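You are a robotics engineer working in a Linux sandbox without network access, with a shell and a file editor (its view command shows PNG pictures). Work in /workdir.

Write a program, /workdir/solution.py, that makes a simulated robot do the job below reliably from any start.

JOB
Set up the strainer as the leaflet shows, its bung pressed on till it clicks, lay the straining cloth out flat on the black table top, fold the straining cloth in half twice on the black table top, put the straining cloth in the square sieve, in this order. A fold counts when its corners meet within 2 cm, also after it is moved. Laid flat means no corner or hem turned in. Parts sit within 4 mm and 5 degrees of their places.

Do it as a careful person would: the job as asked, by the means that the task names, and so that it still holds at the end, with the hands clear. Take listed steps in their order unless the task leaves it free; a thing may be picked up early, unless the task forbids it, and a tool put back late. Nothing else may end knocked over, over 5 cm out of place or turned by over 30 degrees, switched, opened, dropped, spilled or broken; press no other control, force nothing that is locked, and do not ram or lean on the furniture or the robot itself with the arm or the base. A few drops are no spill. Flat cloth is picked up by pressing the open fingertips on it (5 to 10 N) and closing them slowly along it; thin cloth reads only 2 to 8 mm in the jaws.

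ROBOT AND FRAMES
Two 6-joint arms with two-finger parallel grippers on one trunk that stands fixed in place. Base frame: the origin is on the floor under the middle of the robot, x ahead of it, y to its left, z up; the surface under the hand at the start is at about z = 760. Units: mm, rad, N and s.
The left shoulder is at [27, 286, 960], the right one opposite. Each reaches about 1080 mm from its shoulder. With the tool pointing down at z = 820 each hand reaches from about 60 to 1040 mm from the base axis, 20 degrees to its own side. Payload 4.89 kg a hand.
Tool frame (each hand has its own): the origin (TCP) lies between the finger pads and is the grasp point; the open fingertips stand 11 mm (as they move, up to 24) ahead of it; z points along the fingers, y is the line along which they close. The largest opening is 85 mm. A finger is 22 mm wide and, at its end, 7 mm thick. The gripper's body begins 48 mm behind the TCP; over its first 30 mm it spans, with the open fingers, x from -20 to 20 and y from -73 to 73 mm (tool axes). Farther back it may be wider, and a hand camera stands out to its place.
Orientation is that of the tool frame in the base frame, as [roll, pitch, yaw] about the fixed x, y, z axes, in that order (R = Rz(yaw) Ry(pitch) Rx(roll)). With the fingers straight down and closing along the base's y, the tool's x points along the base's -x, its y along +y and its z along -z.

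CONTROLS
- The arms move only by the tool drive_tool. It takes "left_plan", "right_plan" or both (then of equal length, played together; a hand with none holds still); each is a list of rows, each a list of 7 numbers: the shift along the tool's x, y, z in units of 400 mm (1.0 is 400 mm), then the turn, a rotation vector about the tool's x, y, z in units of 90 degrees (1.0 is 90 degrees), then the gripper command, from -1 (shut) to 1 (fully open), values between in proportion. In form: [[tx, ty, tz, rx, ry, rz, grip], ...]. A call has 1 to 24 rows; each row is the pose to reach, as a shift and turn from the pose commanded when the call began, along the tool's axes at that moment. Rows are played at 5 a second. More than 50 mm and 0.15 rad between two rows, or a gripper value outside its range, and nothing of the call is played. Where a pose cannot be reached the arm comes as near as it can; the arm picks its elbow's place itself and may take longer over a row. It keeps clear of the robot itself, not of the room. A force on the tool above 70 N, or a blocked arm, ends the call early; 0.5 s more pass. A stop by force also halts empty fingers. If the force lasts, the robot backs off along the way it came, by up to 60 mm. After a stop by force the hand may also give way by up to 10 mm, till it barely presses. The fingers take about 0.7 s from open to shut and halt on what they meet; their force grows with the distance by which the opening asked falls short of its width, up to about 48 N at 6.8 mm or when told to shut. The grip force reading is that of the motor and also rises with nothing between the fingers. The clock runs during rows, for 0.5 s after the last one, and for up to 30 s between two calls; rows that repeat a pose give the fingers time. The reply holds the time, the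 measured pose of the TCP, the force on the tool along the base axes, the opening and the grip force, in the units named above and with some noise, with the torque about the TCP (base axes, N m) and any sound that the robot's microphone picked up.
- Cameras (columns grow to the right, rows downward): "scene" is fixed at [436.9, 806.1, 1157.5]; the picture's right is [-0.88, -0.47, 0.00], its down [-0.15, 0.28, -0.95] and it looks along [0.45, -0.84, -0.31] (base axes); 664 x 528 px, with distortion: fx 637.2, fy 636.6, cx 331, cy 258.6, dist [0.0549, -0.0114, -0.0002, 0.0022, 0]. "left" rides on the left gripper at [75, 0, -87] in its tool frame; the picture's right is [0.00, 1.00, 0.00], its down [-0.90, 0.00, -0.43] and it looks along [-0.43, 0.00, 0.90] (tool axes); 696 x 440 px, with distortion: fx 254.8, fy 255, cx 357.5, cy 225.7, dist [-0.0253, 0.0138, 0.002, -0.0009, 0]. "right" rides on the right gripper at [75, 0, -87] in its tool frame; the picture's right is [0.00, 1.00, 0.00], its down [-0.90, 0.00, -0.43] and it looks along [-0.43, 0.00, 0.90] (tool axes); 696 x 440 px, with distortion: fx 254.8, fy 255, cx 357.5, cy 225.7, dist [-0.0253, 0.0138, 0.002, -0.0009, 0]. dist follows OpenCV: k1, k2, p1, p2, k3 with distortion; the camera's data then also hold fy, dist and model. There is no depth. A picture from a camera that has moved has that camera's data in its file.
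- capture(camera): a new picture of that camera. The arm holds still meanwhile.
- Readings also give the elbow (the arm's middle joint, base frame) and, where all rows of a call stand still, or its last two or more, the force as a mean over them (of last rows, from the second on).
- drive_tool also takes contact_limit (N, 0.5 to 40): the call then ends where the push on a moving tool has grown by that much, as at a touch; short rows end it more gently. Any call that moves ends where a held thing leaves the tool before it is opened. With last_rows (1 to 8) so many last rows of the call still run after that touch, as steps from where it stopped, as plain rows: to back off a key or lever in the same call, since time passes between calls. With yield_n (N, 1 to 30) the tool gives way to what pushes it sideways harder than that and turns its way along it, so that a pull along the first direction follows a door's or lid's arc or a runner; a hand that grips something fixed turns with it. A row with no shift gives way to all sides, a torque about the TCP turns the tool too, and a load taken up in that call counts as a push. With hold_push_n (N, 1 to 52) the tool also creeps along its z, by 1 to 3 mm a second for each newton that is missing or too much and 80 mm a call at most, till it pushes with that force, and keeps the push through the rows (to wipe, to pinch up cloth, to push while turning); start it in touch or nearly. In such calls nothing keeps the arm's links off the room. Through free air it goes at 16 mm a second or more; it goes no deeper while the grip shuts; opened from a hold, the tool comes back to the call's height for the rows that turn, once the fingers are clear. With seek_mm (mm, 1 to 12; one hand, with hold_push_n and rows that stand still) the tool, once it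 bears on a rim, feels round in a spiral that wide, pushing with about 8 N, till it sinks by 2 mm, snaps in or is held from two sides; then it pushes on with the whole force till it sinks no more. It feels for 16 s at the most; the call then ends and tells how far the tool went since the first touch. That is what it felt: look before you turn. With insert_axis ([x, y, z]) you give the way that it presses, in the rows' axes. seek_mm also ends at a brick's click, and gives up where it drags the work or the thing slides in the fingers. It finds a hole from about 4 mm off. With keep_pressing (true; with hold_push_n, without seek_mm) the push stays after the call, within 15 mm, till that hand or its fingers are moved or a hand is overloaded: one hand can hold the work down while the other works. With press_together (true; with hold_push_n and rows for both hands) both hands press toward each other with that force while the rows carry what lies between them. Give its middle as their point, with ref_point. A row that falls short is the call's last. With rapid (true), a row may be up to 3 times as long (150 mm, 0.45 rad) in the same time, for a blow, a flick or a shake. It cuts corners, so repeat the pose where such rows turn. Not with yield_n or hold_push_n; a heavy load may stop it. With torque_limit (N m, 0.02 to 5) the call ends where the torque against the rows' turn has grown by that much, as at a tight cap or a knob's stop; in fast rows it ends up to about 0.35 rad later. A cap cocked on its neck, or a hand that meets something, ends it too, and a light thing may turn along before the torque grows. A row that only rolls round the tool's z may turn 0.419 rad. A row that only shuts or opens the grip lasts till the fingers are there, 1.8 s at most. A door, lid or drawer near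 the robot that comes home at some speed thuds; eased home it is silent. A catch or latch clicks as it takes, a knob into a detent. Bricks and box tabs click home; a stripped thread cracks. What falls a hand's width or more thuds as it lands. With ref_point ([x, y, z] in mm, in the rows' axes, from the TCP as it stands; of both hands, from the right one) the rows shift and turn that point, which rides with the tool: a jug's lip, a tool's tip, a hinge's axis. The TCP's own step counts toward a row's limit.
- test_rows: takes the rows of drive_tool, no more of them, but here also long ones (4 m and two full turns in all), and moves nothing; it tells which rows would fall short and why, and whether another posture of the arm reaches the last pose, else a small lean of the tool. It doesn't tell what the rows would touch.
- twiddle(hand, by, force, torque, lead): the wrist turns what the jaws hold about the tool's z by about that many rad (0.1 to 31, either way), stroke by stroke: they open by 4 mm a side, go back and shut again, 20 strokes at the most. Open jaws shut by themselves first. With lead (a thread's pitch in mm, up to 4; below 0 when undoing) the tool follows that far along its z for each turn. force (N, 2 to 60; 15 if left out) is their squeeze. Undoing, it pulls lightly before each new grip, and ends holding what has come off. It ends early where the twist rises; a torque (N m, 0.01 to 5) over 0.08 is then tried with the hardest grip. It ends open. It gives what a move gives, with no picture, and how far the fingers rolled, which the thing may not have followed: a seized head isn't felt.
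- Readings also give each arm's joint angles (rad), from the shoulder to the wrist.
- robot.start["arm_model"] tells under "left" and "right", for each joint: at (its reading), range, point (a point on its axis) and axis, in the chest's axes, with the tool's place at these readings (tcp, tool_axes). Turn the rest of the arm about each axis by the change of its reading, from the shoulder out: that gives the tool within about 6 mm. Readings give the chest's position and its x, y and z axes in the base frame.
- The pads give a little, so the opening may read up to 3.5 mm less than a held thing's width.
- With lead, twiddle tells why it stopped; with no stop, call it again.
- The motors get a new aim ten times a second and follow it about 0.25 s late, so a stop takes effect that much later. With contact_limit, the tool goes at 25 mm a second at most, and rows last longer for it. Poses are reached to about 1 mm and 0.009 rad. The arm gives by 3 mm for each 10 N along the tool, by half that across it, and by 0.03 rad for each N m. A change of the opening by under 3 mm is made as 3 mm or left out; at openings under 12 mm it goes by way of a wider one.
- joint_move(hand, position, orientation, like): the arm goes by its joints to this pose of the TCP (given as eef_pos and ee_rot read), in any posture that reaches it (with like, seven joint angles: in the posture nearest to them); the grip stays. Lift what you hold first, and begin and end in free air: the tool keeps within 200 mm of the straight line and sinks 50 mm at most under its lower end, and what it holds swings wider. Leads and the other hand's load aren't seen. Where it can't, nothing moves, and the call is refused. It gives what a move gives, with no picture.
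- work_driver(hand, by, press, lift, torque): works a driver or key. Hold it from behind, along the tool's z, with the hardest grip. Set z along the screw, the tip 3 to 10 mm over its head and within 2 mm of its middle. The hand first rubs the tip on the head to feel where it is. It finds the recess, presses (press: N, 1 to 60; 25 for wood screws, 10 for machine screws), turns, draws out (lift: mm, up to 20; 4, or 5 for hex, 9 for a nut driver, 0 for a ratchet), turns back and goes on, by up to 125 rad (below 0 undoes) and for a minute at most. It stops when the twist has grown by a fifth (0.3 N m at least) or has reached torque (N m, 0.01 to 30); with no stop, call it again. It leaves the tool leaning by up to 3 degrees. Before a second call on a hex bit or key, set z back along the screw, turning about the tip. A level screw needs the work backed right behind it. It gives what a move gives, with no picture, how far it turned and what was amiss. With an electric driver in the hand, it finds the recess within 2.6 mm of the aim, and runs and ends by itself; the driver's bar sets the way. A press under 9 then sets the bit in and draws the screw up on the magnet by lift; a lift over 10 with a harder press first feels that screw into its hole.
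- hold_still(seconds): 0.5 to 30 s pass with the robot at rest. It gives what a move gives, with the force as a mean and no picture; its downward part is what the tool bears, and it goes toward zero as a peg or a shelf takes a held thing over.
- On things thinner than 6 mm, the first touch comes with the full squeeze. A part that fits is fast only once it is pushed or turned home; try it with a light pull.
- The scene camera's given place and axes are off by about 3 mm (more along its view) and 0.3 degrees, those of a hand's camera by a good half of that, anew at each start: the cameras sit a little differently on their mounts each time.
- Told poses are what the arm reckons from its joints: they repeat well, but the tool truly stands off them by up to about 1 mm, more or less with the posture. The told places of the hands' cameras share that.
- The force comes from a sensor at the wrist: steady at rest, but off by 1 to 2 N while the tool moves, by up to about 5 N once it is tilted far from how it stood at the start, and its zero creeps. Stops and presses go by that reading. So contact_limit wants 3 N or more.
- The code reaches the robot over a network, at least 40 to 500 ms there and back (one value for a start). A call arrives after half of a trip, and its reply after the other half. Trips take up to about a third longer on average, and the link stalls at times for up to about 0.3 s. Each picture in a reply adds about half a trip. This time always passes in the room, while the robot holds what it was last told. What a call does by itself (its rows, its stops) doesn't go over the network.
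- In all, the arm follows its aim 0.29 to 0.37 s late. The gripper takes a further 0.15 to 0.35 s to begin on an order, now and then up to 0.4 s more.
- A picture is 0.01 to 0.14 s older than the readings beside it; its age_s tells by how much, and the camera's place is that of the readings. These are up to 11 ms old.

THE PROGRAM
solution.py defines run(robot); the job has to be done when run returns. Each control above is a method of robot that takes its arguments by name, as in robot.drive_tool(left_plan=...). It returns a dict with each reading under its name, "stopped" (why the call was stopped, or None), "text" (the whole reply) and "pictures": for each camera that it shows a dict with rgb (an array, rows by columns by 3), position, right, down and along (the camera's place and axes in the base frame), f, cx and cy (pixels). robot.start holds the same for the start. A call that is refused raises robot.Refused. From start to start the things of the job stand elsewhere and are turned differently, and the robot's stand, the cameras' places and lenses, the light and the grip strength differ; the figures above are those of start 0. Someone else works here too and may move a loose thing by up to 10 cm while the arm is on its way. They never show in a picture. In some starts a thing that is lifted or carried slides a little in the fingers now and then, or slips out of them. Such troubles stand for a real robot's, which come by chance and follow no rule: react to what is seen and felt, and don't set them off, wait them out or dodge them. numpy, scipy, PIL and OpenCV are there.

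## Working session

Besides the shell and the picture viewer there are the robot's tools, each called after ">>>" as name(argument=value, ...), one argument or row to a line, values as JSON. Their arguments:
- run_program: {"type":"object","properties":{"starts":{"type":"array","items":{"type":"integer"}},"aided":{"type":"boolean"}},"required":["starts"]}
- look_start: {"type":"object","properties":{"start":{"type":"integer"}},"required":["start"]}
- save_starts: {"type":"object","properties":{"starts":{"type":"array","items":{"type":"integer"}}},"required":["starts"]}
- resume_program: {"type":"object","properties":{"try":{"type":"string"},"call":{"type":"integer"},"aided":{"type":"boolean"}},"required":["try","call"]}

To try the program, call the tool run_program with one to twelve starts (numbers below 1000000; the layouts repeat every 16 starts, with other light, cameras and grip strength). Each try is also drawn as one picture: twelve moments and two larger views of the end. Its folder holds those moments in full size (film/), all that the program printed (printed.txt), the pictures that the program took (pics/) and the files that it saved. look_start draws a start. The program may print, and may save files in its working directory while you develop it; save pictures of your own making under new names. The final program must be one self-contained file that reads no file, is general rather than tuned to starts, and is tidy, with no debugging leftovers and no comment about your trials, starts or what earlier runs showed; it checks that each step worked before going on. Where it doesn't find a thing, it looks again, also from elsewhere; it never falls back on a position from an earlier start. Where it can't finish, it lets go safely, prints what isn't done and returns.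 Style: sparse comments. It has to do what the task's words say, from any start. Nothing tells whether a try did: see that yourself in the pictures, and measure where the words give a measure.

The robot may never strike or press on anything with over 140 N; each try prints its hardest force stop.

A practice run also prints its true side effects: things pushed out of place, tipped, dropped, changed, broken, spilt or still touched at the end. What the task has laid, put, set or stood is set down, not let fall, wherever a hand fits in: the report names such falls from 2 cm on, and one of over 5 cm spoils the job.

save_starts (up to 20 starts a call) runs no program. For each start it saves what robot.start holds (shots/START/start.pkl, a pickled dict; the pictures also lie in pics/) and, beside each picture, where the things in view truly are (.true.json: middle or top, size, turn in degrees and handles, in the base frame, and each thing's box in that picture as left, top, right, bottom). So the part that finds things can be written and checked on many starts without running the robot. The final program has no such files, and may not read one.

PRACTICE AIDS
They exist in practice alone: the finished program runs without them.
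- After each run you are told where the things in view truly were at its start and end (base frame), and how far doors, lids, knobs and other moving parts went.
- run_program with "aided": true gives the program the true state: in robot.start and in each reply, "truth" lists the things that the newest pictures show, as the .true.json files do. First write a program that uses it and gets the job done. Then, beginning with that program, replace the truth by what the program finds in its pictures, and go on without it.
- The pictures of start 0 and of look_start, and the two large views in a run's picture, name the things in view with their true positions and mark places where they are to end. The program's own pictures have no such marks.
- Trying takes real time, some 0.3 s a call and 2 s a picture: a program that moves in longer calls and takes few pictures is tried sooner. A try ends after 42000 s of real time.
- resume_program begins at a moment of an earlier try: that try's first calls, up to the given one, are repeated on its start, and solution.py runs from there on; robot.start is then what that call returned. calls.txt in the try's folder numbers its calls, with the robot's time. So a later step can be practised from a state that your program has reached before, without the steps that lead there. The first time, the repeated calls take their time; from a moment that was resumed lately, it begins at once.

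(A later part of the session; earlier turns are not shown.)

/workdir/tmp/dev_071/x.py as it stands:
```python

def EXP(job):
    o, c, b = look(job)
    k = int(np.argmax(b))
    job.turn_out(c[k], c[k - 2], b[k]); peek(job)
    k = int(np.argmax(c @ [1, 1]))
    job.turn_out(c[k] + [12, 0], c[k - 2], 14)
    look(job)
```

```bash
cd /workdir && cat dev/h_cloth.py
```

```text
# ---------------------------------------------------------------- the cloth

def on_tips(tip, R, opening=0.0):
    """The tool's position with the lowest edge of its fingertips at the height of tip, about that point."""
    return tip - R[:, 2] * tip_length(opening) + UP * (11 * abs(R[2, 0]) + (8 + opening / 2) * abs(R[2, 1]))


@dataclass
class Spot:
    """Where to pinch. The fingers close across the ridge, and the one on the side of still stays in place."""

    place: np.ndarray
    ridge: np.ndarray
    opening: float
    hem: np.ndarray = None
    still: np.ndarray = None
    cost: float = 0.0
    slant: np.ndarray = (0.0, 0.0, 0.0)
    hand: str = None
    stroke: np.ndarray = (0.0, 0.0, 0.0)
    flips: tuple = (0, np.pi)


@dataclass
class Runway:
    """Where the cloth's middle is to lie, the direction in which it is drawn there, and the hands' last lean."""

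    score: float
    centre: np.ndarray
    way: np.ndarray
    lean: float


class Job(Strainer):
    """Spreads the cloth, folds it twice and lays it in the sieve."""

    def __init__(self, robot):
        super().__init__(robot)
        self.folds = self.setbacks = self.near_misses = self.stalls = 0
        self.smoothed = self.widest = self.allowance = 0.0
        self.held, self.brushed = [], False
        self.spots, self.stills = {}, {}
        self.crease, self.near_sieve = np.zeros(3), False
        self.rng = np.random.default_rng(0)
        self.cloth = np.array([600.0, 50.0, TABLE])

    # ------------------------------------------------------------ looking

    def outline_in(self, views):
        zones = [self.table.zone(v, ("board",)) for v in views]
        outline = Outline.find(views, zones, [cloth_mask(v, zone) for v, zone in zip(views, zones)], self.cloth)
        if outline is not None:
            self.cloth = at(outline.middle, TABLE)
            self.table.mark("cloth", outline.points, CLOTH_HEAP)
        return outline

    def see_cloth(self):
        """The cloth's outline from above, through both hands' cameras."""
        arms = self.arms
        for attempt in range(4):
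            aim = self.cloth
            poses = {h: arms.eye_pose(h, aim + [0, s * 115, 0], 0.0, 440, 95) for h, s in zip(HANDS, (1, -1))}
            poses = {h: pose or arms.home(h) for h, pose in poses.items()}
            arms.move_all({h: arms.route(h, *pose, 85.0) for h, pose in poses.items()})
            _S["tag"] = "see"
            outline = self.outline_in([arms.look(h) for h in HANDS])
            if outline is None:
                self.cloth = np.array([600.0, 50.0, TABLE])
                self.outline_in(self.overview(self.rng.uniform(-40, 40)))
            elif not outline.cut.any() or norm(self.cloth - aim) < 30 or attempt == 3:
                return outline
        raise Mishap("the cloth can't be seen on the table")

    # ------------------------------------------------------------ moves

    def ground(self, q):
        board = morph(self.table.things["board"][0], cv2.MORPH_DILATE, 8)
        return TABLE + RAIL_HEIGHT * float(self.table.grid.value(board, q)[0])

    def poses_over(self, hand, spot, heights):
        arms, points, narrow = self.arms, gripper_points(spot.opening), gripper_points(20)
        place = spot.place + UP * (self.ground(spot.place) - TABLE)
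        for flip, lean in itertools.product(spot.flips, (0, 0.15, 0.3, -0.15, -0.3)):
            R = turn(spot.slant) @ down(bearing(spot.ridge) + flip, lean)
            p = on_tips(place, R, spot.opening)
            end = on_tips(place + spot.stroke + self.shift(spot, R, spot.opening), R, 20)
            if all(arms.slack(hand, q, R) > 0 and arms.clearance(q, R, skin, heights) > -1 for q, skin in ((p, points), (end, narrow))):
                strain = abs(wrap(heading_of(R) - arms.azimuth(hand, p, R))) + 3 * abs(lean) + norm((p - arms.base[hand])[:2]) / 50
                yield hand, p, R, spot, spot.cost + strain + 5 * (spot.hand == OTHER[hand])

    def reach_for(self, *plans, hands=HANDS, within=()):
        """Brings the hands over the cloth by the first plan that works. A plan gives each hand some spots to choose from."""
        arms = self.arms
        heights = self.table.heights(("cloth", "board", *within), 8)
        for plan in plans:
            options = [option for order in itertools.permutations(hands, len(plan)) for option in itertools.product(*(
                [pose for spot in spots for pose in self.poses_over(hand, spot, heights)] for hand, spots in zip(order, plan)))]
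            crossed = [max(sum(p[1] * (1 if hand == "right" else -1) for hand, p, *_ in option), 0) * (len(plan) - 1) for option in options]
            costs = [sum(cost for *_, cost in option) + over / 10 + self.rng.normal() * self.setbacks for option, over in zip(options, crossed)]
            for option in (options[k] for k in np.argsort(costs)[:300]):
                poses = {hand: (p, R) for hand, p, R, *_ in option}
                if len(poses) == 1:
                    arms.give_way(OTHER[option[0][0]], option[0][1])
                if arms.gap({hand: (p + self.shift(spot, R, spot.opening), R) for hand, p, R, spot, _ in option}) < ARM_GAP:
                    continue
                ways = {hand: arms.route(hand, p + UP * 60, R, spot.opening) for hand, p, R, spot, _ in option}
                if arms.reaches({hand: way + [(poses[hand][0] + UP * 10,)] for hand, way in ways.items()}):
                    log("plan", [k for k, q in enumerate(plans) if q is plan], [(hand, spot.place[:2].round(), spot.cost) for hand, _, _, spot, _ in option])
                    arms.move_all(ways)
                    self.spots = {hand: spot for hand, _, _, spot, _ in option}
                    self.stills = {hand: R.T @ self.shift(spot, R, 1) for hand, _, R, spot, _ in option}
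                    return poses
        raise Mishap("no way to reach the cloth")

    @staticmethod
    def shift(spot, R, closed):
        """How the hand moves while the fingers close by so much."""
        return np.zeros(3) if spot.still is None else R[:, 1] * np.sign(R[:, 1] @ spot.still) * closed / 2

    def touch(self, poses):
        self.arms.move_all({h: [(p + UP * 14, R)] for h, (p, R) in poses.items()}, 25.0)
        self.arms.move_all({h: [(p - UP * 8, R)] for h, (p, R) in poses.items()}, 4.0, contact_limit=4)

    def press(self, openings, force, **options):
        """Runs each hand's fingers through some openings while their tips bear on the cloth."""
        arms, paths = self.arms, {}
        for hand, steps in openings.items():
            p, R = arms.pos(hand), arms.rot(hand)
            closed = steps[0] - np.r_[steps[0], steps[:-1]]
            # Rows that don't move would each wait for the fingers.
            paths[hand] = [(p + R @ self.stills[hand] * closed[k] + R[:, 0] * 0.3 * (k % 2) * (k < len(steps) - 2), R, opening)
                           for k, opening in enumerate(steps)]
        arms.play(paths, hold_push_n=force, **options)

    def pinch(self, poses):
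        arms = self.arms
        self.touch(poses)
        for _ in range(4):
            first = {h: min(self.spots[h].opening, round(arms.width(h) + 2)) for h in poses}
            closing = [85] * 4 + list(np.arange(max(first.values()) - 4, 12.5, -4)) + [0] * 5
            with suppress(Slipped):
                self.press({h: np.minimum(closing, first[h] * (first[h] > 12)) for h in poses}, 7)
                arms.move_all({h: [(arms.pos(h) + UP * 10,)] for h in poses})
                break
        log("pinched", [(h, arms.width(h)) for h in poses])
        if min(arms.width(h) for h in poses) < PLEAT:
            self.unpinch(poses)
            raise Mishap("the fingers didn't get hold of the cloth")

    def clamp(self, hand, openings):
        arms = self.arms
        p, R = arms.pos(hand), arms.rot(hand)
        arms.play({hand: [(p + R[:, 0] * 0.3 * (k % 2 == 0), R, opening) for k, opening in enumerate(openings)]})

    def check_hold(self, hands):
        if not all(self.arms.holds(h) for h in hands):
            raise Slipped("the cloth isn't in the fingers")

    def unpinch(self, hands, extra=4):
        """Sets a pinch down and opens it along the table, which takes its pleat out."""
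        arms = self.arms
        widest = {h: min(max(self.spots[h].opening, 40) + extra, 85) for h in hands}
        opening = np.arange(13, max(widest.values()), 4.0)
        with suppress(Slipped):
            arms.move_all({h: [(on_tips(at(arms.tip(h), TABLE - 12), arms.rot(h)),)] for h in hands}, 4.0, contact_limit=4)
            self.press({h: np.minimum([0] * 3 + list(opening) + [85] * 3, widest[h]) for h in hands}, 4)
        if min(arms.width(h) for h in hands) < 40:
            arms.play({h: [(arms.pos(h), arms.rot(h), widest[h])] * 3 for h in hands})
        arms.move_all({h: [(arms.pos(h) + UP * 70,)] for h in hands}, 15.0)

    def runways(self, size, lead_in, yaws, near=(520.0, 30.0), leans=(0.0,)):
        """Places for laying down a rectangle, the best first."""
        table, grid = self.table, self.table.grid
        free = table.room(("cloth",)).astype(np.float32)
        tall = table.heights(("cloth", "board"), 10) > TABLE
        unsafe = tall | ~table.top & (grid.xy[..., 0] > table.edge + 20)
        cost = 0.05 * np.linalg.norm(grid.xy - near, axis=2)
        half = norm(size) / 2 + max(lead_in, 50) + grid.step
        window = Grid((-half, -half), (half, half), grid.step)

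        def share(mask, ahead, yaw, length, width):
            kernel = window.polygon(square(toward(yaw) * ahead, yaw, length, width))
            return cv2.filter2D(mask.astype(np.float32), -1, kernel / kernel.sum())

        found = []
        for k, yaw in enumerate(yaws):
            body = window.polygon(square((0, 0), yaw, *size)).astype(np.uint8)
            score = np.minimum(cv2.erode(free, body), 45) - 600 * share(free == 0, 0, yaw, *size) - cost - 2 * k
            score -= 60 * share(unsafe, -(size[0] + lead_in) / 2, yaw, lead_in, size[1])
            score -= 200 * share(tall, size[0] / 2 - 20, yaw, 90, size[1] + 40) + 900 * share(tall, 0, yaw, *size)
            for lean in leans:
                wrists = square(toward(yaw) * (size[0] / 2 - 14 + 266 * np.sin(lean)), yaw, 0, size[1] - (50 if lean else 20))
                room = np.min([np.linalg.norm(grid.xy + w - base[:2], axis=2) for w in wrists[1:3] for base in self.arms.base.values()], 0)
                total = score - 3 * np.maximum(BODY_CLEAR + 12 - room, 0) - 70 * (leans[0] - lean)
                for _ in range(6):
                    cell = np.unravel_index(np.argmax(total), grid.shape)
                    found.append(Runway(total[cell], at(grid.place(cell), TABLE), toward(yaw), lean))
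                    total[np.linalg.norm(grid.xy - grid.place(cell), axis=2) < 18] = -np.inf
        return sorted(found, key=lambda runway: -runway.score)

    def apart(self, tips, uprights, lean=0.0):
        """Poses on these fingertips, leaning away from each other by so much."""
        poses = {}
        for hand in HANDS:
            R = turn(np.cross(UP, unit(at(tips[hand] - tips[OTHER[hand]], 0))) * lean) @ uprights[hand]
            poses[hand] = on_tips(tips[hand], R), R
        return poses

    def spaced(self, stages):
        """Waypoints through stages of (fingertips, rotations), with the least lean that keeps the arms apart."""
        for lean in np.arange(0, 0.65, 0.1):
            poses = [self.apart(*stage, lean) for stage in stages]
            if min(self.arms.gap(pose) for pose in poses) > ARM_GAP:
                break
        return {hand: [pose[hand] for pose in poses] for hand in HANDS}

    def hang_pair(self, start, way, most):
        """Lifts the cloth to hang from both hands at start, taut and across the way. Returns their grips."""
        arms = self.arms
        span = norm(arms.tip("left") - arms.tip("right")) - 8
        middle = (arms.tip("left") + arms.tip("right")) / 2
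        line = unit(at(arms.tip("left") - arms.tip("right"), 0))
        across = np.cross(UP, way) * np.sign(np.cross(UP, way)[1])
        swing = wrap(bearing(across) - bearing(line))
        swings = {}
        for h, s in zip(HANDS, (1, -1)):
            now, there = arms.azimuth(h, arms.pos(h), arms.rot(h)), arms.azimuth(h, start + s * across * 100, down())
            twist = wrap(heading_of(arms.rot(h)) - now) + wrap(now - there)
            swings[h] = np.clip(twist + swing + wrap(bearing(-s * line) - bearing(self.spots[h].hem)), -2.6, 2.6) - twist

        def stage(carried, lifted, turned, span):
            centre = at(middle + (start - middle) * carried, middle[2] + (start[2] - middle[2]) * lifted)
            return ({h: centre + s * turn(UP * swing * turned) @ line * span / 2 for h, s in zip(HANDS, (1, -1))},
                    {h: down(heading_of(arms.rot(h)) + swings[h] * turned) for h in HANDS})

        early = np.interp(middle[0] - start[0], [100, 250], [0, 0.4])
        shares = (early, 0.6, 0), (0.5, 0.8, 0.25), (0.7, 1, 0.5), (0.85, 1, 0.75), (1, 1, 1)
        taut = stage(1, 1, 1, max(most, span + 20))
        ways = self.spaced([stage(*share, span) for share in shares] + [taut])
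        arms.move_all({h: way[:-1] for h, way in ways.items()}, 20.0)
        self.check_hold(HANDS)
        if not arms.move_all({h: way[-1:] for h, way in ways.items()}, 3.0, contact_limit=3.5) and most > CLOTH_SIDE:
            raise Slipped("the cloth doesn't come taut between the hands")
        span = norm(arms.tip("left") - arms.tip("right")) - 6
        log("span", span)
        peek(self, "hang")
        return {h: (s * across * span / 2, taut[1][h]) for h, s in zip(HANDS, (1, -1))}

    @staticmethod
    def swing(hang):
        """Stages (behind its end, height) of a lay that swings the cloth back first, so that no hem is tucked under."""
        back, top = 0.73 * hang + 98, 1.1 * hang + 21
        return [(0.46 * hang + 36, top), (back, top), (back, top), (back - 105, top - 85),
                (0.45 * hang - 30, 0.75 * hang - 68), (0.15 * hang + 12, 0.2 * hang), (0, 5)]

    @staticmethod
    def over_edge(hang, edge):
        """Stages of a lay that draws the cloth in over the table's edge, which lies so far behind its end."""
        return [(edge - 170, hang + 26), (edge + 45, hang + 26), (edge + 45, hang - 80), (edge - 150, 95), (55, 42), (0, 5)]

    def lay(self, grips, runways, lead, stages, first_lean, rapid=True):
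        """Lays the hanging cloth on the best runway along which the hands stay clear of things. They end so far beyond its middle."""
        arms = self.arms
        heights = self.table.heights(("cloth",), 6)
        points = {h: np.vstack([gripper_points(0), gripper_points(46) - self.stills[h] * 46]) for h in HANDS}
        heights[heights <= TABLE] -= 20
        for scale, runway in sorted(itertools.product((1, 0.85, 0.7), runways), key=lambda o: -o[1].score - 250 * o[0]):
            end, steps = runway.centre + runway.way * lead, stages(runway)
< truncated lines 271-431 >
...IDE ** 2
        if shortest > max(272, self.smoothed + 4) and area > 0.86 and blunt.max() < 10.5:
            self.smoothed = shortest
            log("ACT smooth")
            return self.smooth(corners)
        k = int(np.argmax(blunt))
        if self.brushed and shortest > 295 and 8 < blunt[k] < 22 and corners[k, 0] < self.cloth[0]:
            self.brushed, self.allowance = False, 2.0
            log("ACT sweep")
            return self.turn_out(corners[k], corners[k - 2], blunt[k])
        found = outline.corners()
        if not found:
            raise Mishap("no corner of the cloth shows")
        if not self.widest - 0.2 < area < self.widest + 0.05:
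            self.widest, self.stalls = area, 0
        elif not self.setbacks:
            self.widest, self.stalls = max(self.widest, area), self.stalls + 1
        doubled = self.stalls > 0 and area < 0.7
        for c in found:
            c.quality *= np.exp(self.rng.normal() * 0.15 * (1 + 3 * self.setbacks + min(self.stalls, 4)))
            if any(norm(c.tip - q[:2]) < 45 for q in self.held):
                c.quality *= 0.3 if doubled else 1 if self.stalls else 2
        self.smoothed, self.allowance, self.brushed = 0.0, 0.0, False

        pair, merit = self.best_pair(outline, found)
        corner, hem = max(((c, outline.hem(c, s)) for c in found for s in (1, -1)),
                          key=lambda o: o[0].quality * min(norm(o[1][-1] - o[0].tip), 240))
        log("corners", [(c.tip.astype(int).tolist(), round(c.quality, 2)) for c in found], merit, norm(hem[-1] - corner.tip))
        plans = []
        if merit > 0.03:
            shallow = doubled and not self.setbacks
            plans.append([self.corner_spots(c, k, HANDS[1 - k], shallow) for k, c in enumerate(pair)])
        if corner.quality > 0.15 and norm(hem[-1] - corner.tip) > 110 + 25 * self.setbacks:
            plans.append(self.hem_spots(corner, hem))
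        log("ACT", ("pair" if merit > 0.03 else "hem" if plans else "bulge") + f" st{self.stalls}", len(plans))
        corner = max(found, key=lambda c: (c.quality + 0.02) * norm(c.tip - outline.middle))
        plans += [self.hem_spots(corner, outline.to_bulge(corner, self.rng)) for _ in range(3)]
        single = [[Spot(at(c.tip, TABLE) + c.inward * 30, c.inward, 40, cost=-5 * c.quality) for c in found]]
        poses = self.reach_for(*([single] if self.stalls % 5 == 4 else plans + [single]))
        self.pinch(poses)
        self.held = []
        if len(poses) == 1:
            return self.draw_out(*poses)
        # Drawn toward the side on which its held hem lies, the cloth keeps the same face up.
        left, right = (self.spots[h].place[:2] for h in HANDS)
        self.lay_sheet(bool(cross(left - right, (left + right) / 2 - outline.points.mean(0)) > 0))

    # ------------------------------------------------------------ folding

    def grip_single(self, a, b):
        d = unit(b - a)
        self.pinch(self.reach_for([[Spot(a + d * 22, d, 38, d)], [Spot(b - d * 22, -d, 38, -d)]]))

    def grip_double(self, a, b):
        """Grips the middles of the first fold, a, and of the hems opposite, b.

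        Pinched shut, the hems would slip on each other. So they are pushed up into a loop, which is clamped off the table."""
        arms, d = self.arms, unit(b - a)
        hems = Spot(b - d * 22, -d, 80, -d)
        poses = self.reach_for([[Spot(a + d * 24, d, 50, d)], [hems]])
        first, second = sorted(HANDS, key=lambda h: self.spots[h] is hems)
        self.touch(poses)
        self.press({first: np.r_[50, 50, np.linspace(50, 13, 12), [0] * 5], second: np.r_[80, 80, np.linspace(80, 24, 14), 24, 24, 24]},
                   7, keep_pressing=True)
        peek(self, "arch")
        with suppress(Slipped):
            arms.move(second, arms.pos(second) + UP * 8.5)
        self.clamp(second, (18, 13, 0, 0))
        log("pinched", [(h, arms.width(h)) for h in (first, second)], peek(self, "clamp"))
        if arms.width(second) < TWO_LAYERS or not arms.holds(first):
            self.unpinch(HANDS)
            raise Mishap("the fingers didn't get hold of both layers")

    def fold(self, corners, k):
        """Takes the cloth by the middles of the side that ends at corner k and the one opposite, and lays it down doubled."""
        arms = self.arms
        a, b = (at((corners[i - 1] + corners[i]) / 2, TABLE) for i in (k, k - 2))
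        (self.grip_double if self.folds else self.grip_single)(a, b)
        pleat = 27 if self.folds else 19
        yaws = np.pi + np.radians([0, 10, -10, 20, -20, -30])
        runways = self.runways((CLOTH_SIDE / 2 + 24, norm(b - a)), 60, yaws, (500.0, 60.0), (0.7, 0.55, 0.4, 0.25))
        best, lead = runways[0], CLOTH_SIDE / 4 - 0.76 * pleat
        stages = self.swing(CLOTH_SIDE / 2 + 6 - pleat)
        grips = self.hang_pair(best.centre + best.way * (lead - stages[0][0]) + UP * stages[0][1], best.way, norm(b - a) - 20)
        self.folds += 1
        self.lay(grips, runways, lead, lambda runway: stages, 0.1)
        arms.play({h: [(arms.pos(h), arms.rot(h), x) for x in (14, 26, 26)] for h in HANDS})
        back = self.crease * (0.9 * pleat + 10)
        arms.move_all({h: [(arms.pos(h) + back + UP * 12,), (arms.pos(h) + back + self.crease * 10 + unit(offset) * 36 + UP * 85, R, 44.0)]
                       for h, (offset, R) in grips.items()}, 12.0)

    # ------------------------------------------------------------ into the sieve

    def sieve_floor(self):
        return self.sieve[:3] - UP * (SIEVE_HEIGHT - SIEVE_WALL)

    def mark_heads(self):
        self.table.mark("heads", square(self.pan, self.pan[2], BAR_LENGTH + 4, 2 * NOTCHES[2] + HEAD_WIDTH + 4), PAN_HEIGHT)

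    def check_sieve(self):
        """Follows a shift of the whole strainer, and seats the sieve anew if it has been unseated."""
        before, pose = self.sieve, self.measure_sieve("left", self.sieve)
        if norm(pose[:3] - before[:3]) > 1.5 or norm(pose[4:6]) > 0.025:
            self.set_pan(self.pan + np.r_[pose[:2] - before[:2], wrap(pose[3] - before[3], np.pi / 2)])
            self.recheck_covered_pan()
            self.table.things.pop("heads")
            self.sieve, self.sighting = None, pose
            self.persist("the sieve", self.fit_sieve_step, 8)
            self.mark_heads()

    def scoop(self, place, inward):
        """A fresh fold stands a little off the table. A slanted finger slides under it, and the jaws shut on its faces.

        The fold is then raised and the fingers slide further in, for the inner layer would drop out of a shallow grip."""
        arms = self.arms
        ridge = np.cross(inward, UP)
        poses = self.reach_for(*([[Spot(place - inward * 6, ridge, 26, slant=ridge * slant)]] for slant in (0.9, 0.75, 0.6)), hands=["left"])
        self.touch(poses)
        arms.move("left", arms.pos("left") + UP * 0.8 + inward * (30 + 3 * self.setbacks), step=4.0)
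        arms.play({"left": [(arms.pos("left") + inward * k / 2, arms.rot("left"), w) for k, w in enumerate((20, 14, 0, 0, 0))]})
        log("pinched", arms.width("left"))
        for _ in range(2):
            if not arms.holds("left"):
                break
            along = arms.rot("left")[:, 2]
            with suppress(Slipped):
                arms.move("left", arms.pos("left") + UP * 17 + inward * 4, step=6.0)
            with suppress(Slipped):
                self.clamp("left", (14, 26, 26))
            arms.move("left", arms.pos("left") - along * 17 / along[2], None, 26.0, step=5.0)
            self.clamp("left", (18, 13, 0, 0))
            log("deeper", arms.width("left"))
            if arms.width("left") > FOUR_LAYERS:
                return
        self.withdraw()
        raise Mishap("the fingers didn't get hold of all layers")

    def withdraw(self):
        """Draws the slanted fingers off a fold, which sinks down behind them."""
        arms = self.arms
        along = arms.rot("left")[:, 2]
        with suppress(Slipped):
            self.clamp("left", (14, 18, 18))
        arms.move("left", arms.pos("left") - along * 36 - unit(at(along, 0)) * 4, None, 18.0, step=6.0)
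        arms.move("left", arms.pos("left") + UP * 70, step=12.0)

    def way_into_sieve(self, heading):
        """A direction, near the heading, and poses that draw the hanging cloth in over the rim so that it trails out flat."""
        arms, options = self.arms, []
        heights = self.table.heights(("cloth", *STRAINER), 25)
        points = np.vstack([gripper_points(30), box_corners((-80, 0, 80), (-25, 25), (170,))])
        stages = [(-180, 220, 0), (-180, 135, 0), (-115, 125, 0), (-75, 98, 0), (-45, 45, 0.25), (-5, 18, 0.45), (59, 9, 0.45)]
        for way in (toward(self.sieve[3] + k * np.pi / 2) for k in range(4)):
            swing, path = wrap(bearing(way) - heading), []
            for along, height, slant in stages:
                R = turn(np.cross(UP, way) * slant) @ down(heading_of(arms.rot("left")) + swing)
                path.append((on_tips(self.sieve_floor() + way * along + UP * height, R), R))
            slack = min(arms.slack("left", *pose) for pose in path)
            clear = min(arms.clearance(*pose, points, heights) for pose in path[:2])
            options.append((min(slack, 50) + min(clear, 0) - 10 * abs(swing), way, path))
        return max(options, key=lambda option: option[0])[1:]

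    def put_in_sieve(self, corners):
        k = self.crease_side(corners)
        along = at(unit(corners[k] - corners[k - 1]), 0)
        inward = np.cross(UP, along)
        self.arms.park("right")
        self.scoop(at((corners[k - 1] + corners[k]) / 2, TABLE) + along * (0, 10, -10)[self.setbacks % 3], inward)
        peek(self, "scooped")
        self.carry_in(inward)

    def carry_in(self, inward):
        arms = self.arms
        self.near_sieve = True
        way, path = self.way_into_sieve(bearing(-inward))
        upright = down(heading_of(arms.rot("left")))
        arms.move("left", on_tips(arms.tip("left") + inward * 85 + UP * 165, upright), upright, step=12.0)
        peek(self, "lifted")
        arms.move_all({"left": [(at(arms.pos("left"), path[0][0][2]),), path[0]]}, 22.0)
        arms.rest(1.0)
        self.check_hold(["left"])
        peek(self, "over")
        arms.move_all({"left": path[1:]}, 10.0)
        self.check_hold(["left"])
        peek(self, "laid")
        self.crease = way
        self.withdraw()

    def outline_in_sieve(self):
        """The outline of whatever cloth shows within the sieve's rim, or None."""
        _S["tag"] = "sieve"
        view = self.arms.inspect("left", self.sieve[:3], bearing(self.sieve[:3] - self.arms.base["left"]), 290, 75)
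        rim = np.c_[square(self.sieve, self.sieve[3], SIEVE_SIDE - 4), np.full(4, self.sieve[2])]
        zone = cv2.fillConvexPoly(np.zeros_like(view.clear), view.project(rim).astype(np.int32), 1) > 0
        pale = morph((view.tint(1) < 0.1) & (view.grey > 0.4 * np.percentile(view.grey[zone], 95)), cv2.MORPH_OPEN, 2)
        return Outline.find([view], [zone], [pale], self.sieve, self.sieve_floor()[2] + 6)

    def take_from_sieve(self, outline):
        offset = (outline.points.mean(0) - self.sieve[:2]) @ turn(UP * self.sieve[3])[:2, :2]
        spot = self.sieve_floor() + turn(UP * self.sieve[3]) @ at(np.clip(offset, -50, 50), 0)
        self.pinch(self.reach_for([[Spot(spot, toward(self.sieve[3]), 56)]], hands=["left"], within=STRAINER))
        self.arms.move("left", self.arms.pos("left") + UP * 330, step=20.0)
        self.put_cloth_down()

    # ------------------------------------------------------------ judging

    def is_flat(self, outline):
        """Whether the outline is the cloth's full square. Each near miss makes the test a little less strict."""
        corners, blunt, stray = outline.quad()
        lack, leeway = CLOTH_SIDE - side_lengths(corners).min(), min(self.near_misses, 2)
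        flat = (lack < 8 + leeway and blunt.max() < 7 + leeway + self.allowance and stray < 11
                and abs(outline.area / CLOTH_SIDE ** 2 - 1.015) < 0.04 and outline.cut.mean() < 0.15)
        self.near_misses += lack < 18 and not flat
        return flat

    def is_folded(self, outline, leeway=0.0):
        """Whether the outline has the size that the folds give. A layer that juts out makes it larger."""
        corners, blunt, stray = outline.quad()
        k = self.crease_side(corners)
        excess = np.roll(side_lengths(corners), 1 - k) - np.array([1 / self.folds, 0.5] * 2) * CLOTH_SIDE
        blunt = np.roll(blunt, 1 - k)
        box = np.array(cv2.minAreaRect(outline.points.astype(np.float32))[1]) - CLOTH_SIDE / 2
        log("box", box.round(1))
        if self.folds == 2 and (box.max() > 10.5 + leeway or box.sum() > 17 + leeway):
            return False
        return (-15 < excess.min() and excess[0::2].max() < 14 and excess[1::2].max() < 7 + 3 * self.folds
                and blunt[:2].max() < 18 and blunt[2:].max() < 12 and stray < 13 and outline.cut.mean() < 0.08)

    def crease_side(self, corners):
        """The last fold runs from corner k - 1 to corner k."""
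        return max(range(4), key=lambda k: (corners[k - 1] + corners[k]) @ self.crease[:2])

    def cloth_step(self):
        if self.near_sieve:
            outline = self.outline_in_sieve()
            if outline is not None:
                log("in sieve", side_lengths(outline.quad()[0]).round(), outline.area / (CLOTH_SIDE / 2) ** 2, outline.cut.mean(), outline.quad()[1:])
                if self.folds == 2 and self.is_folded(outline):
                    return True
                self.folds = 0
                self.take_from_sieve(outline)
            self.near_sieve = False
        outline = self.see_cloth()
        corners, blunt, stray = outline.quad()
        log("quad", corners.round().tolist(), side_lengths(corners).round(), blunt.round(), round(stray, 1), round(outline.area / CLOTH_SIDE ** 2, 3), outline.cut.mean())
        if self.setbacks < 4 and self.is_flat(outline):
            log("ACT fold 1")
            along = np.abs(np.diff(corners, axis=0)[:2, 0])
            self.folds, self.smoothed, self.widest, self.held = 0, 0.0, 0.0, []
            self.fold(corners, 1 + int(along[1] > along[0]))
        elif self.folds == 1 and self.setbacks < 4 and self.is_folded(outline):
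            log("ACT fold 2")
            self.fold(corners, self.crease_side(corners))
            self.check_sieve()
            _S["x"] = corner_views(self)
        elif self.folds == 2 and self.setbacks < 4 and self.is_folded(outline, 3.0):
            log("ACT transfer")
            self.put_in_sieve(corners)
        else:
            self.folds = 0
            self.spread(outline)
        self.setbacks = 0
        return False

    def do_cloth(self):
        self.mark_heads()
        if "cloth" in self.table.things:
            self.cloth = at(self.table.grid.xy[self.table.things["cloth"][0]].mean(0), TABLE)
        self.persist("the cloth", self.cloth_step, CLOTH_ROUNDS)
```

```bash
cd /workdir && sed -n 268,435p dev/h_cloth.py
```

```text
        heights[heights <= TABLE] -= 20
        for scale, runway in sorted(itertools.product((1, 0.85, 0.7), runways), key=lambda o: -o[1].score - 250 * o[0]):
            end, steps = runway.centre + runway.way * lead, stages(runway)
            spin = turn(UP * wrap(bearing(runway.way) - bearing(runways[0].way)))
            leans = np.interp(range(len(steps)), [2, len(steps) - 1], [first_lean, runway.lean])
            ways = self.spaced([({h: end - runway.way * behind + UP * height + spin @ offset * scale for h, (offset, _) in grips.items()},
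                                 {h: turn(np.cross(UP, runway.way) * lean) @ spin @ R for h, (_, R) in grips.items()})
                                for (behind, height), lean in zip(steps, leans)])
            if all(arms.slack(h, p - R @ self.stills[h] * 46, R) > -6 for h, (*_, (p, R)) in ways.items()) and all(
                    arms.clearance(p, R, points[h], heights) > 0 for h, path in arms.rows(ways, 25.0, 1).items() for p, R, _ in path[::-1]):
                break
        else:
            raise Mishap("no room to lay the cloth down")
        log("lay", end[:2].round(), runway.way[:2], scale, round(runways[0].score - runway.score), runway.lean)
        self.cloth, self.crease = runway.centre, runway.way
        arms.move_all({hand: way[:1] for hand, way in ways.items()}, 20.0)
        arms.rest(1.0)
        self.check_hold(HANDS)
        if rapid:
            arms.play(arms.rows({hand: way[1:-1] for hand, way in ways.items()}, 149.0, 0.44), rapid=True)
        else:
            arms.move_all({hand: way[1:-1] for hand, way in ways.items()}, 16.0)
        arms.move_all({hand: way[-1:] for hand, way in ways.items()}, 12.0)
        self.check_hold(HANDS)

    def draw_out(self, hand):
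        """Draws the cloth out long from one hand, which brings a corner out at its far end."""
        arms = self.arms
        arms.move(OTHER[hand], at(arms.pos(OTHER[hand]), max(arms.pos(OTHER[hand])[2], TABLE + 150)), opening=50.0)
        arms.park(OTHER[hand])
        side = 1 if hand == "left" else -1
        runway = self.runways((440, 200), 110, side * np.radians([120, 140, 100, 160, 80, 60]))[0]
        self.cloth, way = runway.centre, runway.way
        end, path = self.cloth + way * 170, []
        for behind, height, lean in ((490, 430, 0.8), (360, 350, 0.8), (32, 26, 0), (0, 6, 0)):
            R = turn(np.cross(UP, way) * lean) @ down(bearing(-way))
            path.append((on_tips(end - way * behind + UP * height, R), R))
        arms.move(hand, at((2 * arms.pos(hand) + path[0][0]) / 3, max(arms.pos(hand)[2], TABLE + 280)), step=25.0)
        arms.move_all({hand: path[:1]}, 25.0)
        self.check_hold([hand])
        arms.move_all({hand: path[1:]}, 18.0)
        self.unpinch([hand])

    def put_cloth_down(self):
        arms = self.arms
        hands = [h for h in HANDS if arms.holds(h)]
        if len(hands) == 1:
            self.draw_out(hands[0])
        elif hands:
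            middle = (arms.tip("left") + arms.tip("right")) / 2
            offsets = {h: at(arms.tip(h) - middle, 0) for h in hands}
            self.cloth = self.runways(2 * np.abs(offsets["left"][:2]) + 160, 10, [0.0], middle[:2])[0].centre
            arms.move_all({h: [(at(arms.pos(h) + self.cloth - middle, arms.pos(h)[2]),),
                               (on_tips(self.cloth + offsets[h] + UP * 20, arms.rot(h)),)] for h in hands}, 20.0)
            self.unpinch(hands)

    def recover(self):
        if self.sieve is not None:
            self.setbacks += 1
            try:
                self.arms.rest()
                self.put_cloth_down()
            except Mishap as mishap:
                print("while setting the cloth down:", mishap)
        super().recover()

    # ------------------------------------------------------------ spreading

    def corner_spots(self, corner, held, hand, shallow):
        """Pinches at a corner with their ridge along one of its hems, where the cloth folds most readily.

        A shallow pinch takes only the layer that juts out farthest."""
        hem, side = corner.hems[held], corner.hems[1 - held]
        deep = np.interp(corner.quality, [0.1, 0.4], [5, 0]) + min(self.setbacks, 2) * 3
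        tip = at(corner.tip, TABLE)
        if shallow:
            return [Spot(tip + hem * 30 + side * 1, side, 36, hem, hem, hand=hand)]
        return [Spot(tip + hem * (25 + deep) + side * (14 + deep), side, 36 + deep, hem, hem, hand=hand),
                Spot(tip + hem * (20 + deep) + side * (25 + deep), hem, 38 + deep, hem, cost=4, hand=hand)]

    def hem_spots(self, corner, hem):
        """Pinches at a corner and near the end of a stretch of the outline that begins there."""
        middle, d = fit_line(hem[-22:-4])
        side = np.array([-d[1], d[0]]) * np.sign(cross(hem[12] - hem[0], corner.inward))
        first = at(corner.tip, TABLE) + corner.inward * 30
        second = at(middle + d * max(0, 150 - norm(middle - corner.tip)) + side * 22, TABLE)
        line = unit(second - first)
        return [[Spot(first, line, 38, line)], [Spot(second, -line, 38, -line)]]

    def lay_sheet(self, inward):
        """Lays out what both hands have pinched, drawing it toward the robot or away from it."""
        yaws = np.pi * inward + np.radians([0, 8, -8, 16, -16, 25, -25])
        near = (520.0 if inward else self.table.edge + 230, 30.0)
        runways = self.runways((CLOTH_SIDE, CLOTH_SIDE), 80 if inward else 150, yaws, near)
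        best, lead, hang = runways[0], CLOTH_SIDE / 2 - 14, CLOTH_SIDE - 18

        def stages(runway):
            return self.swing(hang) if inward else self.over_edge(hang, lead + (runway.centre[0] - self.table.edge) / runway.way[0])

        behind, height = stages(best)[0]
        grips = self.hang_pair(best.centre + best.way * (lead - behind) + UP * height, best.way, 420)
        hang += np.clip(0.4 * (205 - 2 * norm(grips["left"][0])), 0, 50)
        ease = 7 * (np.random.rand() < 0.5)
        self.lay(grips, runways, lead, lambda runway: stages(runway)[:-1] + [(0, 14 if ease else 5)], 0.3 if inward else 0.5, inward)
        arms = self.arms
        outward = {h: unit(at(arms.tip(h) - arms.tip(OTHER[h]), 0)) for h in HANDS}
        self.held, self.brushed = [arms.tip(h) + outward[h] * 30 for h in HANDS], not inward
        _S["tips"] = tip_log(self, f"ease{ease} low")
        # Set down while the hands come together, the tips that hang from the fingers turn outward.
        if ease:
            arms.move_all({h: [(arms.pos(h) - outward[h] * ease - UP * 11,)] for h in HANDS}, 4.0)
        _S["tips"] = tip_log(self, "down")
        self.unpinch(HANDS, 4 + ease)
        _S["tips"] = tip_log(self, "off")

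    def lift_off(self):
        self.arms.move_all({h: [(self.arms.pos(h) + UP * 12,), (self.arms.pos(h) + UP * 50, None, 20.0)] for h in HANDS}, 10.0)

    def smooth(self, corners):
        """Strokes opposite corners apart with the fingertips."""
        arms = self.arms
        for a, b in ((corners[0], corners[2]), (corners[1], corners[3])):
            d = at(unit(b - a), 0)
            pull = np.clip((CLOTH_SIDE * np.sqrt(2) - norm(b - a)) / 2 + 4, 6, 18)
            poses = self.reach_for([[Spot(at(q, TABLE) + e * depth, d, 0.0, cost=depth / 8, stroke=-e * pull) for depth in (32, 55, 80)]
                                    for q, e in ((a, d), (b, -d))])
            self.touch(poses)
            outward = {h: unit(at(arms.pos(h) - arms.pos(OTHER[h]), 0)) for h in HANDS}
            arms.play({h: [(arms.pos(h) + outward[h] * x, arms.rot(h), 0.0) for x in np.r_[0, 0, np.arange(0, pull + 1, 3)]]
                       for h in HANDS}, hold_push_n=4)
            self.lift_off()

    def turn_out(self, corner, opposite, depth):
        """One hand pins the cloth. The other sweeps just over it, turns back a tip folded in so deep, and pats its crease."""
        arms = self.arms
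        d = at(unit(corner - opposite), 0)
        start = Spot(at(corner, TABLE) - d * (2 * depth + 26), np.cross(UP, d), 0.0, stroke=d * (depth + 31))
        pins = [Spot(at(opposite, TABLE) + d * x, ridge, 0.0) for x in (60, 120) for ridge in (d, start.ridge)]
        self.touch(self.reach_for([[start], pins]))
        hand = next(h for h in HANDS if self.spots[h] is start)
        p, pin = arms.pos(hand), arms.pos(OTHER[hand]) - UP * 1.2
        stops = [(p + d * x + UP * z,) for x, z in ((0, 2.5), (depth + 31, 2.5), (depth + 31, -1.5), (depth + 31, -1.5))]
        arms.move_all({hand: stops, OTHER[hand]: [(pin,)] * len(stops)}, 5.0)
        self.lift_off()

    def best_pair(self, outline, corners):
        """The two corners most likely to be the ends of one hem, anticlockwise, and how likely that is.

        A hem from which the cloth can be drawn over the table's edge is preferred, for that brushes out what is tucked under."""
        def merit(a, b):
            arc, sag = outline.between(a, b)
            shape = np.interp(norm(a.tip - b.tip), [120, 220, 325, 350], [0, 1, 1, 0]) * np.interp(sag, [14, 60], [1, 0.3])
            return shape * np.interp(arc, [180, 275, 298, 335, 380], [0.2, 0.35, 1, 1, 0.4]) * (a.quality + 0.06) * (b.quality + 0.06)

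        def preference(pair):
            return merit(*pair) * np.interp(unit(pair[1].tip - pair[0].tip)[1], [-0.6, -0.3], [0.3, 1])

        pair = max(((a, b) for a, b in itertools.permutations(corners, 2) if outline.steps(a, b) > 0), key=preference, default=None)
        return pair, merit(*pair) if pair else 0.0

    def spread(self, outline):
        """One round of work on a cloth that isn't flat yet. Rounds that gain nothing make the next ones try other ways."""
        corners, blunt, _ = outline.quad()
        shortest, area = side_lengths(corners).min(), outline.area / CLOTH_SIDE ** 2
        if shortest > max(272, self.smoothed + 4) and area > 0.86 and blunt.max() < 10.5:
            self.smoothed = shortest
            log("ACT smooth")
            return self.smooth(corners)
```

```bash
cd /workdir && cat dev/x.py; cat dev/m18.py; cat dev/a_head.py
```

```text
RUN = int(re.search(r"(\d+)_start", os.getcwd()).group(1))
FRAME = {}
def state(job, tag, cams=()):
    K = peek(job, str(tag)); a = job.arms
    o, d = FRAME["a"], FRAME["d"]
    Q = np.c_[(K - o) @ d, (K - o) @ np.cross(UP, d), K[:, 2] - TABLE]
    log("RESULT", tag, [(round(a.width(h), 1), round(a.force(h)[2], 1), round(a.tip(h)[2] - TABLE, 1)) for h in HANDS], Q.round().astype(int).tolist(), "gap", int(max(norm(p - q) for p in K for q in K)))
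    for h in cams:
        _S["tag"] = f"{tag} {h}"; a.look(h)


def axes(z, y):
    y = unit(y - z * (y @ z))
    return np.c_[np.cross(y, z), y, z]

def slanted(inward, slant, heading):
    return turn(np.cross(inward, UP) * slant) @ down(heading)

def scoop1(job, hand, place, inward, heading, opening, slide=28):
    arms = job.arms
    R = slanted(inward, 0.9, heading)
    n = R[:, 1] * np.sign(R[2, 1])
    p = place - inward * 6 + UP * 6.3 + n * opening / 2 - R[:, 2] * tip_length(opening)
    arms.give_way(OTHER[hand], p)
    arms.move_all({hand: arms.route(hand, p + UP * 50, R, opening)})
    job.touch({hand: (p, R)})
    state(job, "touch", [hand])
    arms.move(hand, arms.pos(hand) + UP * 0.8 + inward * slide, step=4.0)
    state(job, "slid", [hand])
    p = arms.pos(hand)
    steps = list(np.arange(opening - 6, 12, -6.0)) + [0, 0, 0]
    last = [opening] + steps
    arms.play({hand: [(p - n * (opening - w0) / 2 + R[:, 0] * 0.3 * (k % 2) * (k < len(steps) - 2), R, w) for k, (w, w0) in enumerate(zip(steps, last))]})
    state(job, "shut", [hand])

def release(job, hand):
    arms = job.arms
    along = arms.rot(hand)[:, 2]
    with suppress(Slipped):
        job.clamp(hand, (14, 18, 18))
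    arms.move(hand, arms.pos(hand) - along * 30 - unit(at(along, 0)) * 8, None, 18.0, step=6.0)
    arms.move(hand, arms.pos(hand) + UP * 70, step=12.0)

def edge_pinch(job, hand, place, inward, heading, opening=32.0):
    arms = job.arms
    R = down(heading); spot = Spot(place + inward * (opening / 2 - 6), toward(heading), opening, still=inward)
    p = on_tips(spot.place, R, opening)
    arms.give_way(OTHER[hand], p)
    arms.move_all({hand: arms.route(hand, p + UP * 50, R, opening)})
    job.spots, job.stills = {hand: spot}, {hand: R.T @ job.shift(spot, R, 1)}
    job.pinch({hand: (p, R)})

def tilt(job, hand, tip, inward, slants, heading):
    job.arms.move_all({hand: [(on_tips(tip, R), R) for R in (slanted(inward, s, heading) for s in slants)]}, 10.0)


def fold1(job, a, b, Ga, Gb):
    arms = job.arms
    d = unit(b - a); m = (a + b) / 2
    job.pinch(job.reach_for([[Spot(m - d * Ga, d, 38, d, flips=(np.pi,))], [Spot(m + d * Gb, -d, 38, -d, flips=(0,))]]))
    pleat = 19
    yaws = np.pi + np.radians([0, 10, -10, 20, -20, -30])
    runways = job.runways((CLOTH_SIDE / 2 + 24, norm(b - a)), 60, yaws, (500.0, 60.0), (0.7, 0.55, 0.4, 0.25))
    best, lead = runways[0], CLOTH_SIDE / 4 - 0.76 * pleat
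    stages = job.swing(CLOTH_SIDE / 2 + 6 - pleat)
    grips = job.hang_pair(best.centre + best.way * (lead - stages[0][0]) + UP * stages[0][1], best.way, Ga + Gb + 24)
    grips = {h: (unit(grips[h][0]) * G, grips[h][1]) for h, G in zip(HANDS, (Ga, Gb))}
    job.lay(grips, runways, lead, lambda runway: stages, 0.1)
    return grips

def book(grips, corner, way, spine, angles, leans, rise=0.0):
    poses = {}
    for h, angle, lean, up in zip(HANDS, angles, leans, (0, rise)):
        page = way * np.sin(angle) - spine * np.cos(angle)
        R = turn(np.cross(UP, way) * lean) @ turn(UP * wrap(bearing(page) - bearing(grips[h][0]))) @ grips[h][1]
        poses[h] = on_tips(corner + page * norm(grips[h][0]) + UP * up, R), R
    return poses

def lay_book(job, grips, end, way, spine, drag=65):
    arms = job.arms
    lead, trail = HANDS
    top = 182
    start = end - way * (101 + drag) + UP * top
    across = unit(grips[lead][0])
    ways = {h: [] for h in HANDS}
    over = at(arms.tip(lead) - grips[lead][0] - job.crease * 90, TABLE + top)
    for f, o in ((0, np.pi / 2), (0.2, 1.25), (0.4, 0.9), (0.6, 0.6), (0.8, 0.35), (1, 0.12)):
        spin = turn(UP * wrap(bearing(way) - bearing(across)) * (f - 1))
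        lean = np.interp(o, [0.35, 0.9, np.pi / 2], [0.46, 0.25, 0])
        for h, pose in book(grips, over + (start - over) * f, spin @ way, spin @ spine, (o, -o), (lean, -lean)).items():
            ways[h].append(pose)
    arms.move_all(ways, 14.0)
    arms.rest(1.0)
    state(job, "book", HANDS)
    ways = {h: [] for h in HANDS}
    for behind, height, lean, o, rise in ((202, top, 0.46, 0.12, 0), (202, top, 0.46, 0.12, 0), (97, 92, 0.6, 0.07, 4), (34, 38, 0.72, 0.03, 8), (20, 22, 0.8, 0, 10), (0, 8, 0.85, 0, 10), (-drag, 5, 0.85, 0, 10)):
        for h, pose in book(grips, end - way * (behind + drag) + UP * height, way, spine, (o, -0.12), (lean, lean - 0.92), rise).items():
            ways[h].append(pose)
    arms.play(arms.rows({h: w[:-2] for h, w in ways.items()}, 149.0, 0.44), rapid=True)
    arms.move_all({h: w[-2:-1] for h, w in ways.items()}, 12.0)
    state(job, "laid")
    arms.move_all({h: w[-1:] for h, w in ways.items()}, 12.0)
    state(job, "drag", HANDS)
    arms.play({lead: [(arms.pos(lead), arms.rot(lead), x) for x in (13, 13, 13)]})
    along = arms.rot(lead)[:, 2]
    arms.move(lead, arms.pos(lead) - along * 30 + way * 10, None, 13.0, step=6.0)
    arms.move(lead, arms.pos(lead) + way * 230 + UP * 150, step=30.0)
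    arms.move(trail, *book(grips, end + UP * 8, way, spine, (0, 0), (0, 0.5))[trail], step=6.0)
    state(job, "set", [trail])
    arms.play({trail: [(arms.pos(trail), arms.rot(trail), x) for x in (14, 26, 26)]})
    arms.move_all({trail: [(arms.pos(trail) + way * 27 + UP * 12,), (arms.pos(trail) + way * 37 + UP * 85,)]}, 12.0)
    state(job, "off")

def relay(job, hand, end, way, heading):
    arms = job.arms
    R = slanted(-way, 0.1, heading)
    arms.move(hand, on_tips(arms.tip(hand) - way * 75 + UP * 178, R), R, step=12.0)
    arms.rest(1.0)
    state(job, "hang", [hand])
    path = []
    for (behind, height), lean in zip(job.swing(142), np.interp(range(7), [2, 6], [0.1, 0.8])):
        R = slanted(-way, lean, heading)
        path.append((on_tips(end - way * behind + UP * height, R), R))
    arms.move_all({hand: path[:1]}, 20.0)
    arms.rest(1.0)
    arms.play(arms.rows({hand: path[1:-1]}, 149.0, 0.44), rapid=True)
    arms.move_all({hand: path[-1:]}, 12.0)
    state(job, "relaid", [hand])

def pat(job, hand, place, inward, opening=0.0, push=0.0):
    arms = job.arms
    R = down(bearing(inward))
    p = on_tips(place, R, opening)
    arms.move_all({hand: arms.route(hand, p + UP * 45 - inward * push, R, opening)})
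    arms.move(hand, p + UP * 8, step=8.0)
    arms.move(hand, p - UP * 6, step=4.0, contact_limit=8)
    arms.move(hand, arms.pos(hand) + UP * 45, step=15.0)

def EXP(job):
    arms = job.arms
    a, b = np.array([488., 191, TABLE]), np.array([490., -121, TABLE])
    FRAME.update(a=np.array([0, 0, TABLE]), d=np.array([1., 0, 0])); job.mark_heads()
    grips = fold1(job, a, b, 63, 115)
    state(job, "fold1")
    tip = at(arms.tip("left"), TABLE + 2)
    R = turn(np.cross(UP, job.crease) * -0.3) @ grips["left"][1]
    Q = turn(np.cross(UP, job.crease) * -0.3) @ grips["right"][1]
    arms.move_all({"left": [(on_tips(tip, R), R)], "right": [(on_tips(at(arms.tip("right"), TABLE + 25) - job.crease * 8, Q), Q)]}, 10.0)
    end, way = np.array([390., 175, TABLE]), toward(np.pi / 2)
    lay_book(job, grips, end, way, toward(np.pi))
    job.cloth = np.array([460., 100, TABLE])
    o, c, b = look(job)
    arms.park("right")
    q = np.mean(sorted(c, key=lambda q: q[1])[2:], 0)
    scoop1(job, "left", at(q, TABLE) - toward(0) * 8, -way, 0.0, 40.0, 34)
    relay(job, "left", end + toward(0) * 70, way, 0.0)
    release(job, "left")
    look(job)
    state(job, "end")

def close(job, q, hand="left"):
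    job.arms.park(OTHER[hand]); _S["tag"] = "close"
    job.arms.inspect(hand, at(q, TABLE), 0.0, 170, 70)

def look(job):
    o = job.see_cloth(); c, b, s = o.quad()
    log("quad", c.round().tolist(), side_lengths(c).round(), b.round(), round(s, 1), round(o.area / CLOTH_SIDE ** 2, 3), o.cut.mean())
    return o, c, b

def main(robot):
    job = resumed(robot)
    job.table.things.pop("cloth", None); job.cloth = np.array([520.0, 60.0, TABLE])
    EXP(job)
"""Sets up the strainer, then spreads the straining cloth, folds it twice and puts it in the sieve."""
import itertools
from contextlib import suppress
from dataclasses import dataclass

import cv2
import numpy as np
from scipy import ndimage
from scipy.optimize import least_squares
from scipy.spatial.transform import Rotation

TABLE, TABLE_DEPTH = 760.0, 800.0
HANDS = ("left", "right")
OTHER = {"left": "right", "right": "left"}
UP = np.array([0.0, 0.0, 1.0])
ARM_GAP, BODY_CLEAR = 30.0, 272.0
CAMERA_AT = np.array([75.0, 0.0, -87.0])
CAMERA_AXES = np.array([[0.0, 1.0, 0.0], [-0.9026, 0.0, -0.4305], [-0.4305, 0.0, 0.9026]])

PAN_SIDE, PAN_HEIGHT = 221.0, 60.0
NOTCHES, NOTCH_WIDTH, NOTCH_FLOOR = (-70.0, 0.0, 70.0), 13.4, 38.0
NIPPLE_TOP = 19.0
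BAR_LENGTH, BAR_WIDTH, BAR_HEIGHT, HEAD_LENGTH, HEAD_WIDTH = 241.0, 11.0, 10.5, 8.0, 20.0
SIEVE_SIDE, SIEVE_HEIGHT, SIEVE_WALL, SIEVE_BITE = 208.0, 36.0, 4.0, 20.0
CLOTH_SIDE, CLOTH_HEAP, CLOTH_ROUNDS = 312.0, 75.0, 60
PLEAT, TWO_LAYERS, FOUR_LAYERS = 1.05, 2.3, 2.7
STRAINER = ("sieve", "pan", "walls", "heads")
BUNG_SIZE, BUNG_SEAT = 24.0, 18.5
BOARD_HEIGHT, RAIL_HEIGHT = 8.0, 16.0
BAR_ON_RAILS = TABLE + RAIL_HEIGHT + BAR_HEIGHT / 2


class GiveUp(Exception):
    """The job can't go on."""


class Mishap(Exception):
    """A step went wrong; it may be tried again after a new look."""


class PanMoved(Mishap):
    pass


class Slipped(Mishap):
    pass


# ---------------------------------------------------------------- geometry

def wrap(a, period=2 * np.pi):
    return (a + period / 2) % period - period / 2


def unit(v):
    return np.asarray(v, float) / max(np.linalg.norm(v), 1e-9)


def norm(v):
    return float(np.linalg.norm(v))


def bearing(v):
    return float(np.arctan2(v[1], v[0]))


def toward(a):
    return np.array([np.cos(a), np.sin(a), 0.0])


def at(xy, z):
    return np.array([xy[0], xy[1], z], float)


def turn(rotvec):
    return Rotation.from_rotvec(rotvec).as_matrix()


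def down(heading=0.0, lean=0.0, roll=0.0):
    """Fingers down with the camera behind them as seen along the heading.

    lean points the fingers along the heading, roll points them to its left."""
    return turn(UP * heading) @ turn([roll, 0, 0]) @ turn([0, -lean, 0]) @ np.diag([-1.0, 1.0, -1.0])


def heading_of(R):
    return bearing(R[:, 1]) - np.pi / 2


def tip_length(opening):
    return float(np.interp(opening, [0, 20, 40, 60, 85], [24.2, 24.2, 22.7, 19.0, 11.0]))


def square(centre, yaw, side, other=None):
    half = np.array([[1, 1], [-1, 1], [-1, -1], [1, -1]]) * [side / 2, (other or side) / 2]
    return np.asarray(centre, float)[:2] + half @ turn(UP * yaw)[:2, :2].T


def box_corners(x, y, z):
    return np.array([[a, b, c] for a in x for b in y for c in z], float)
```

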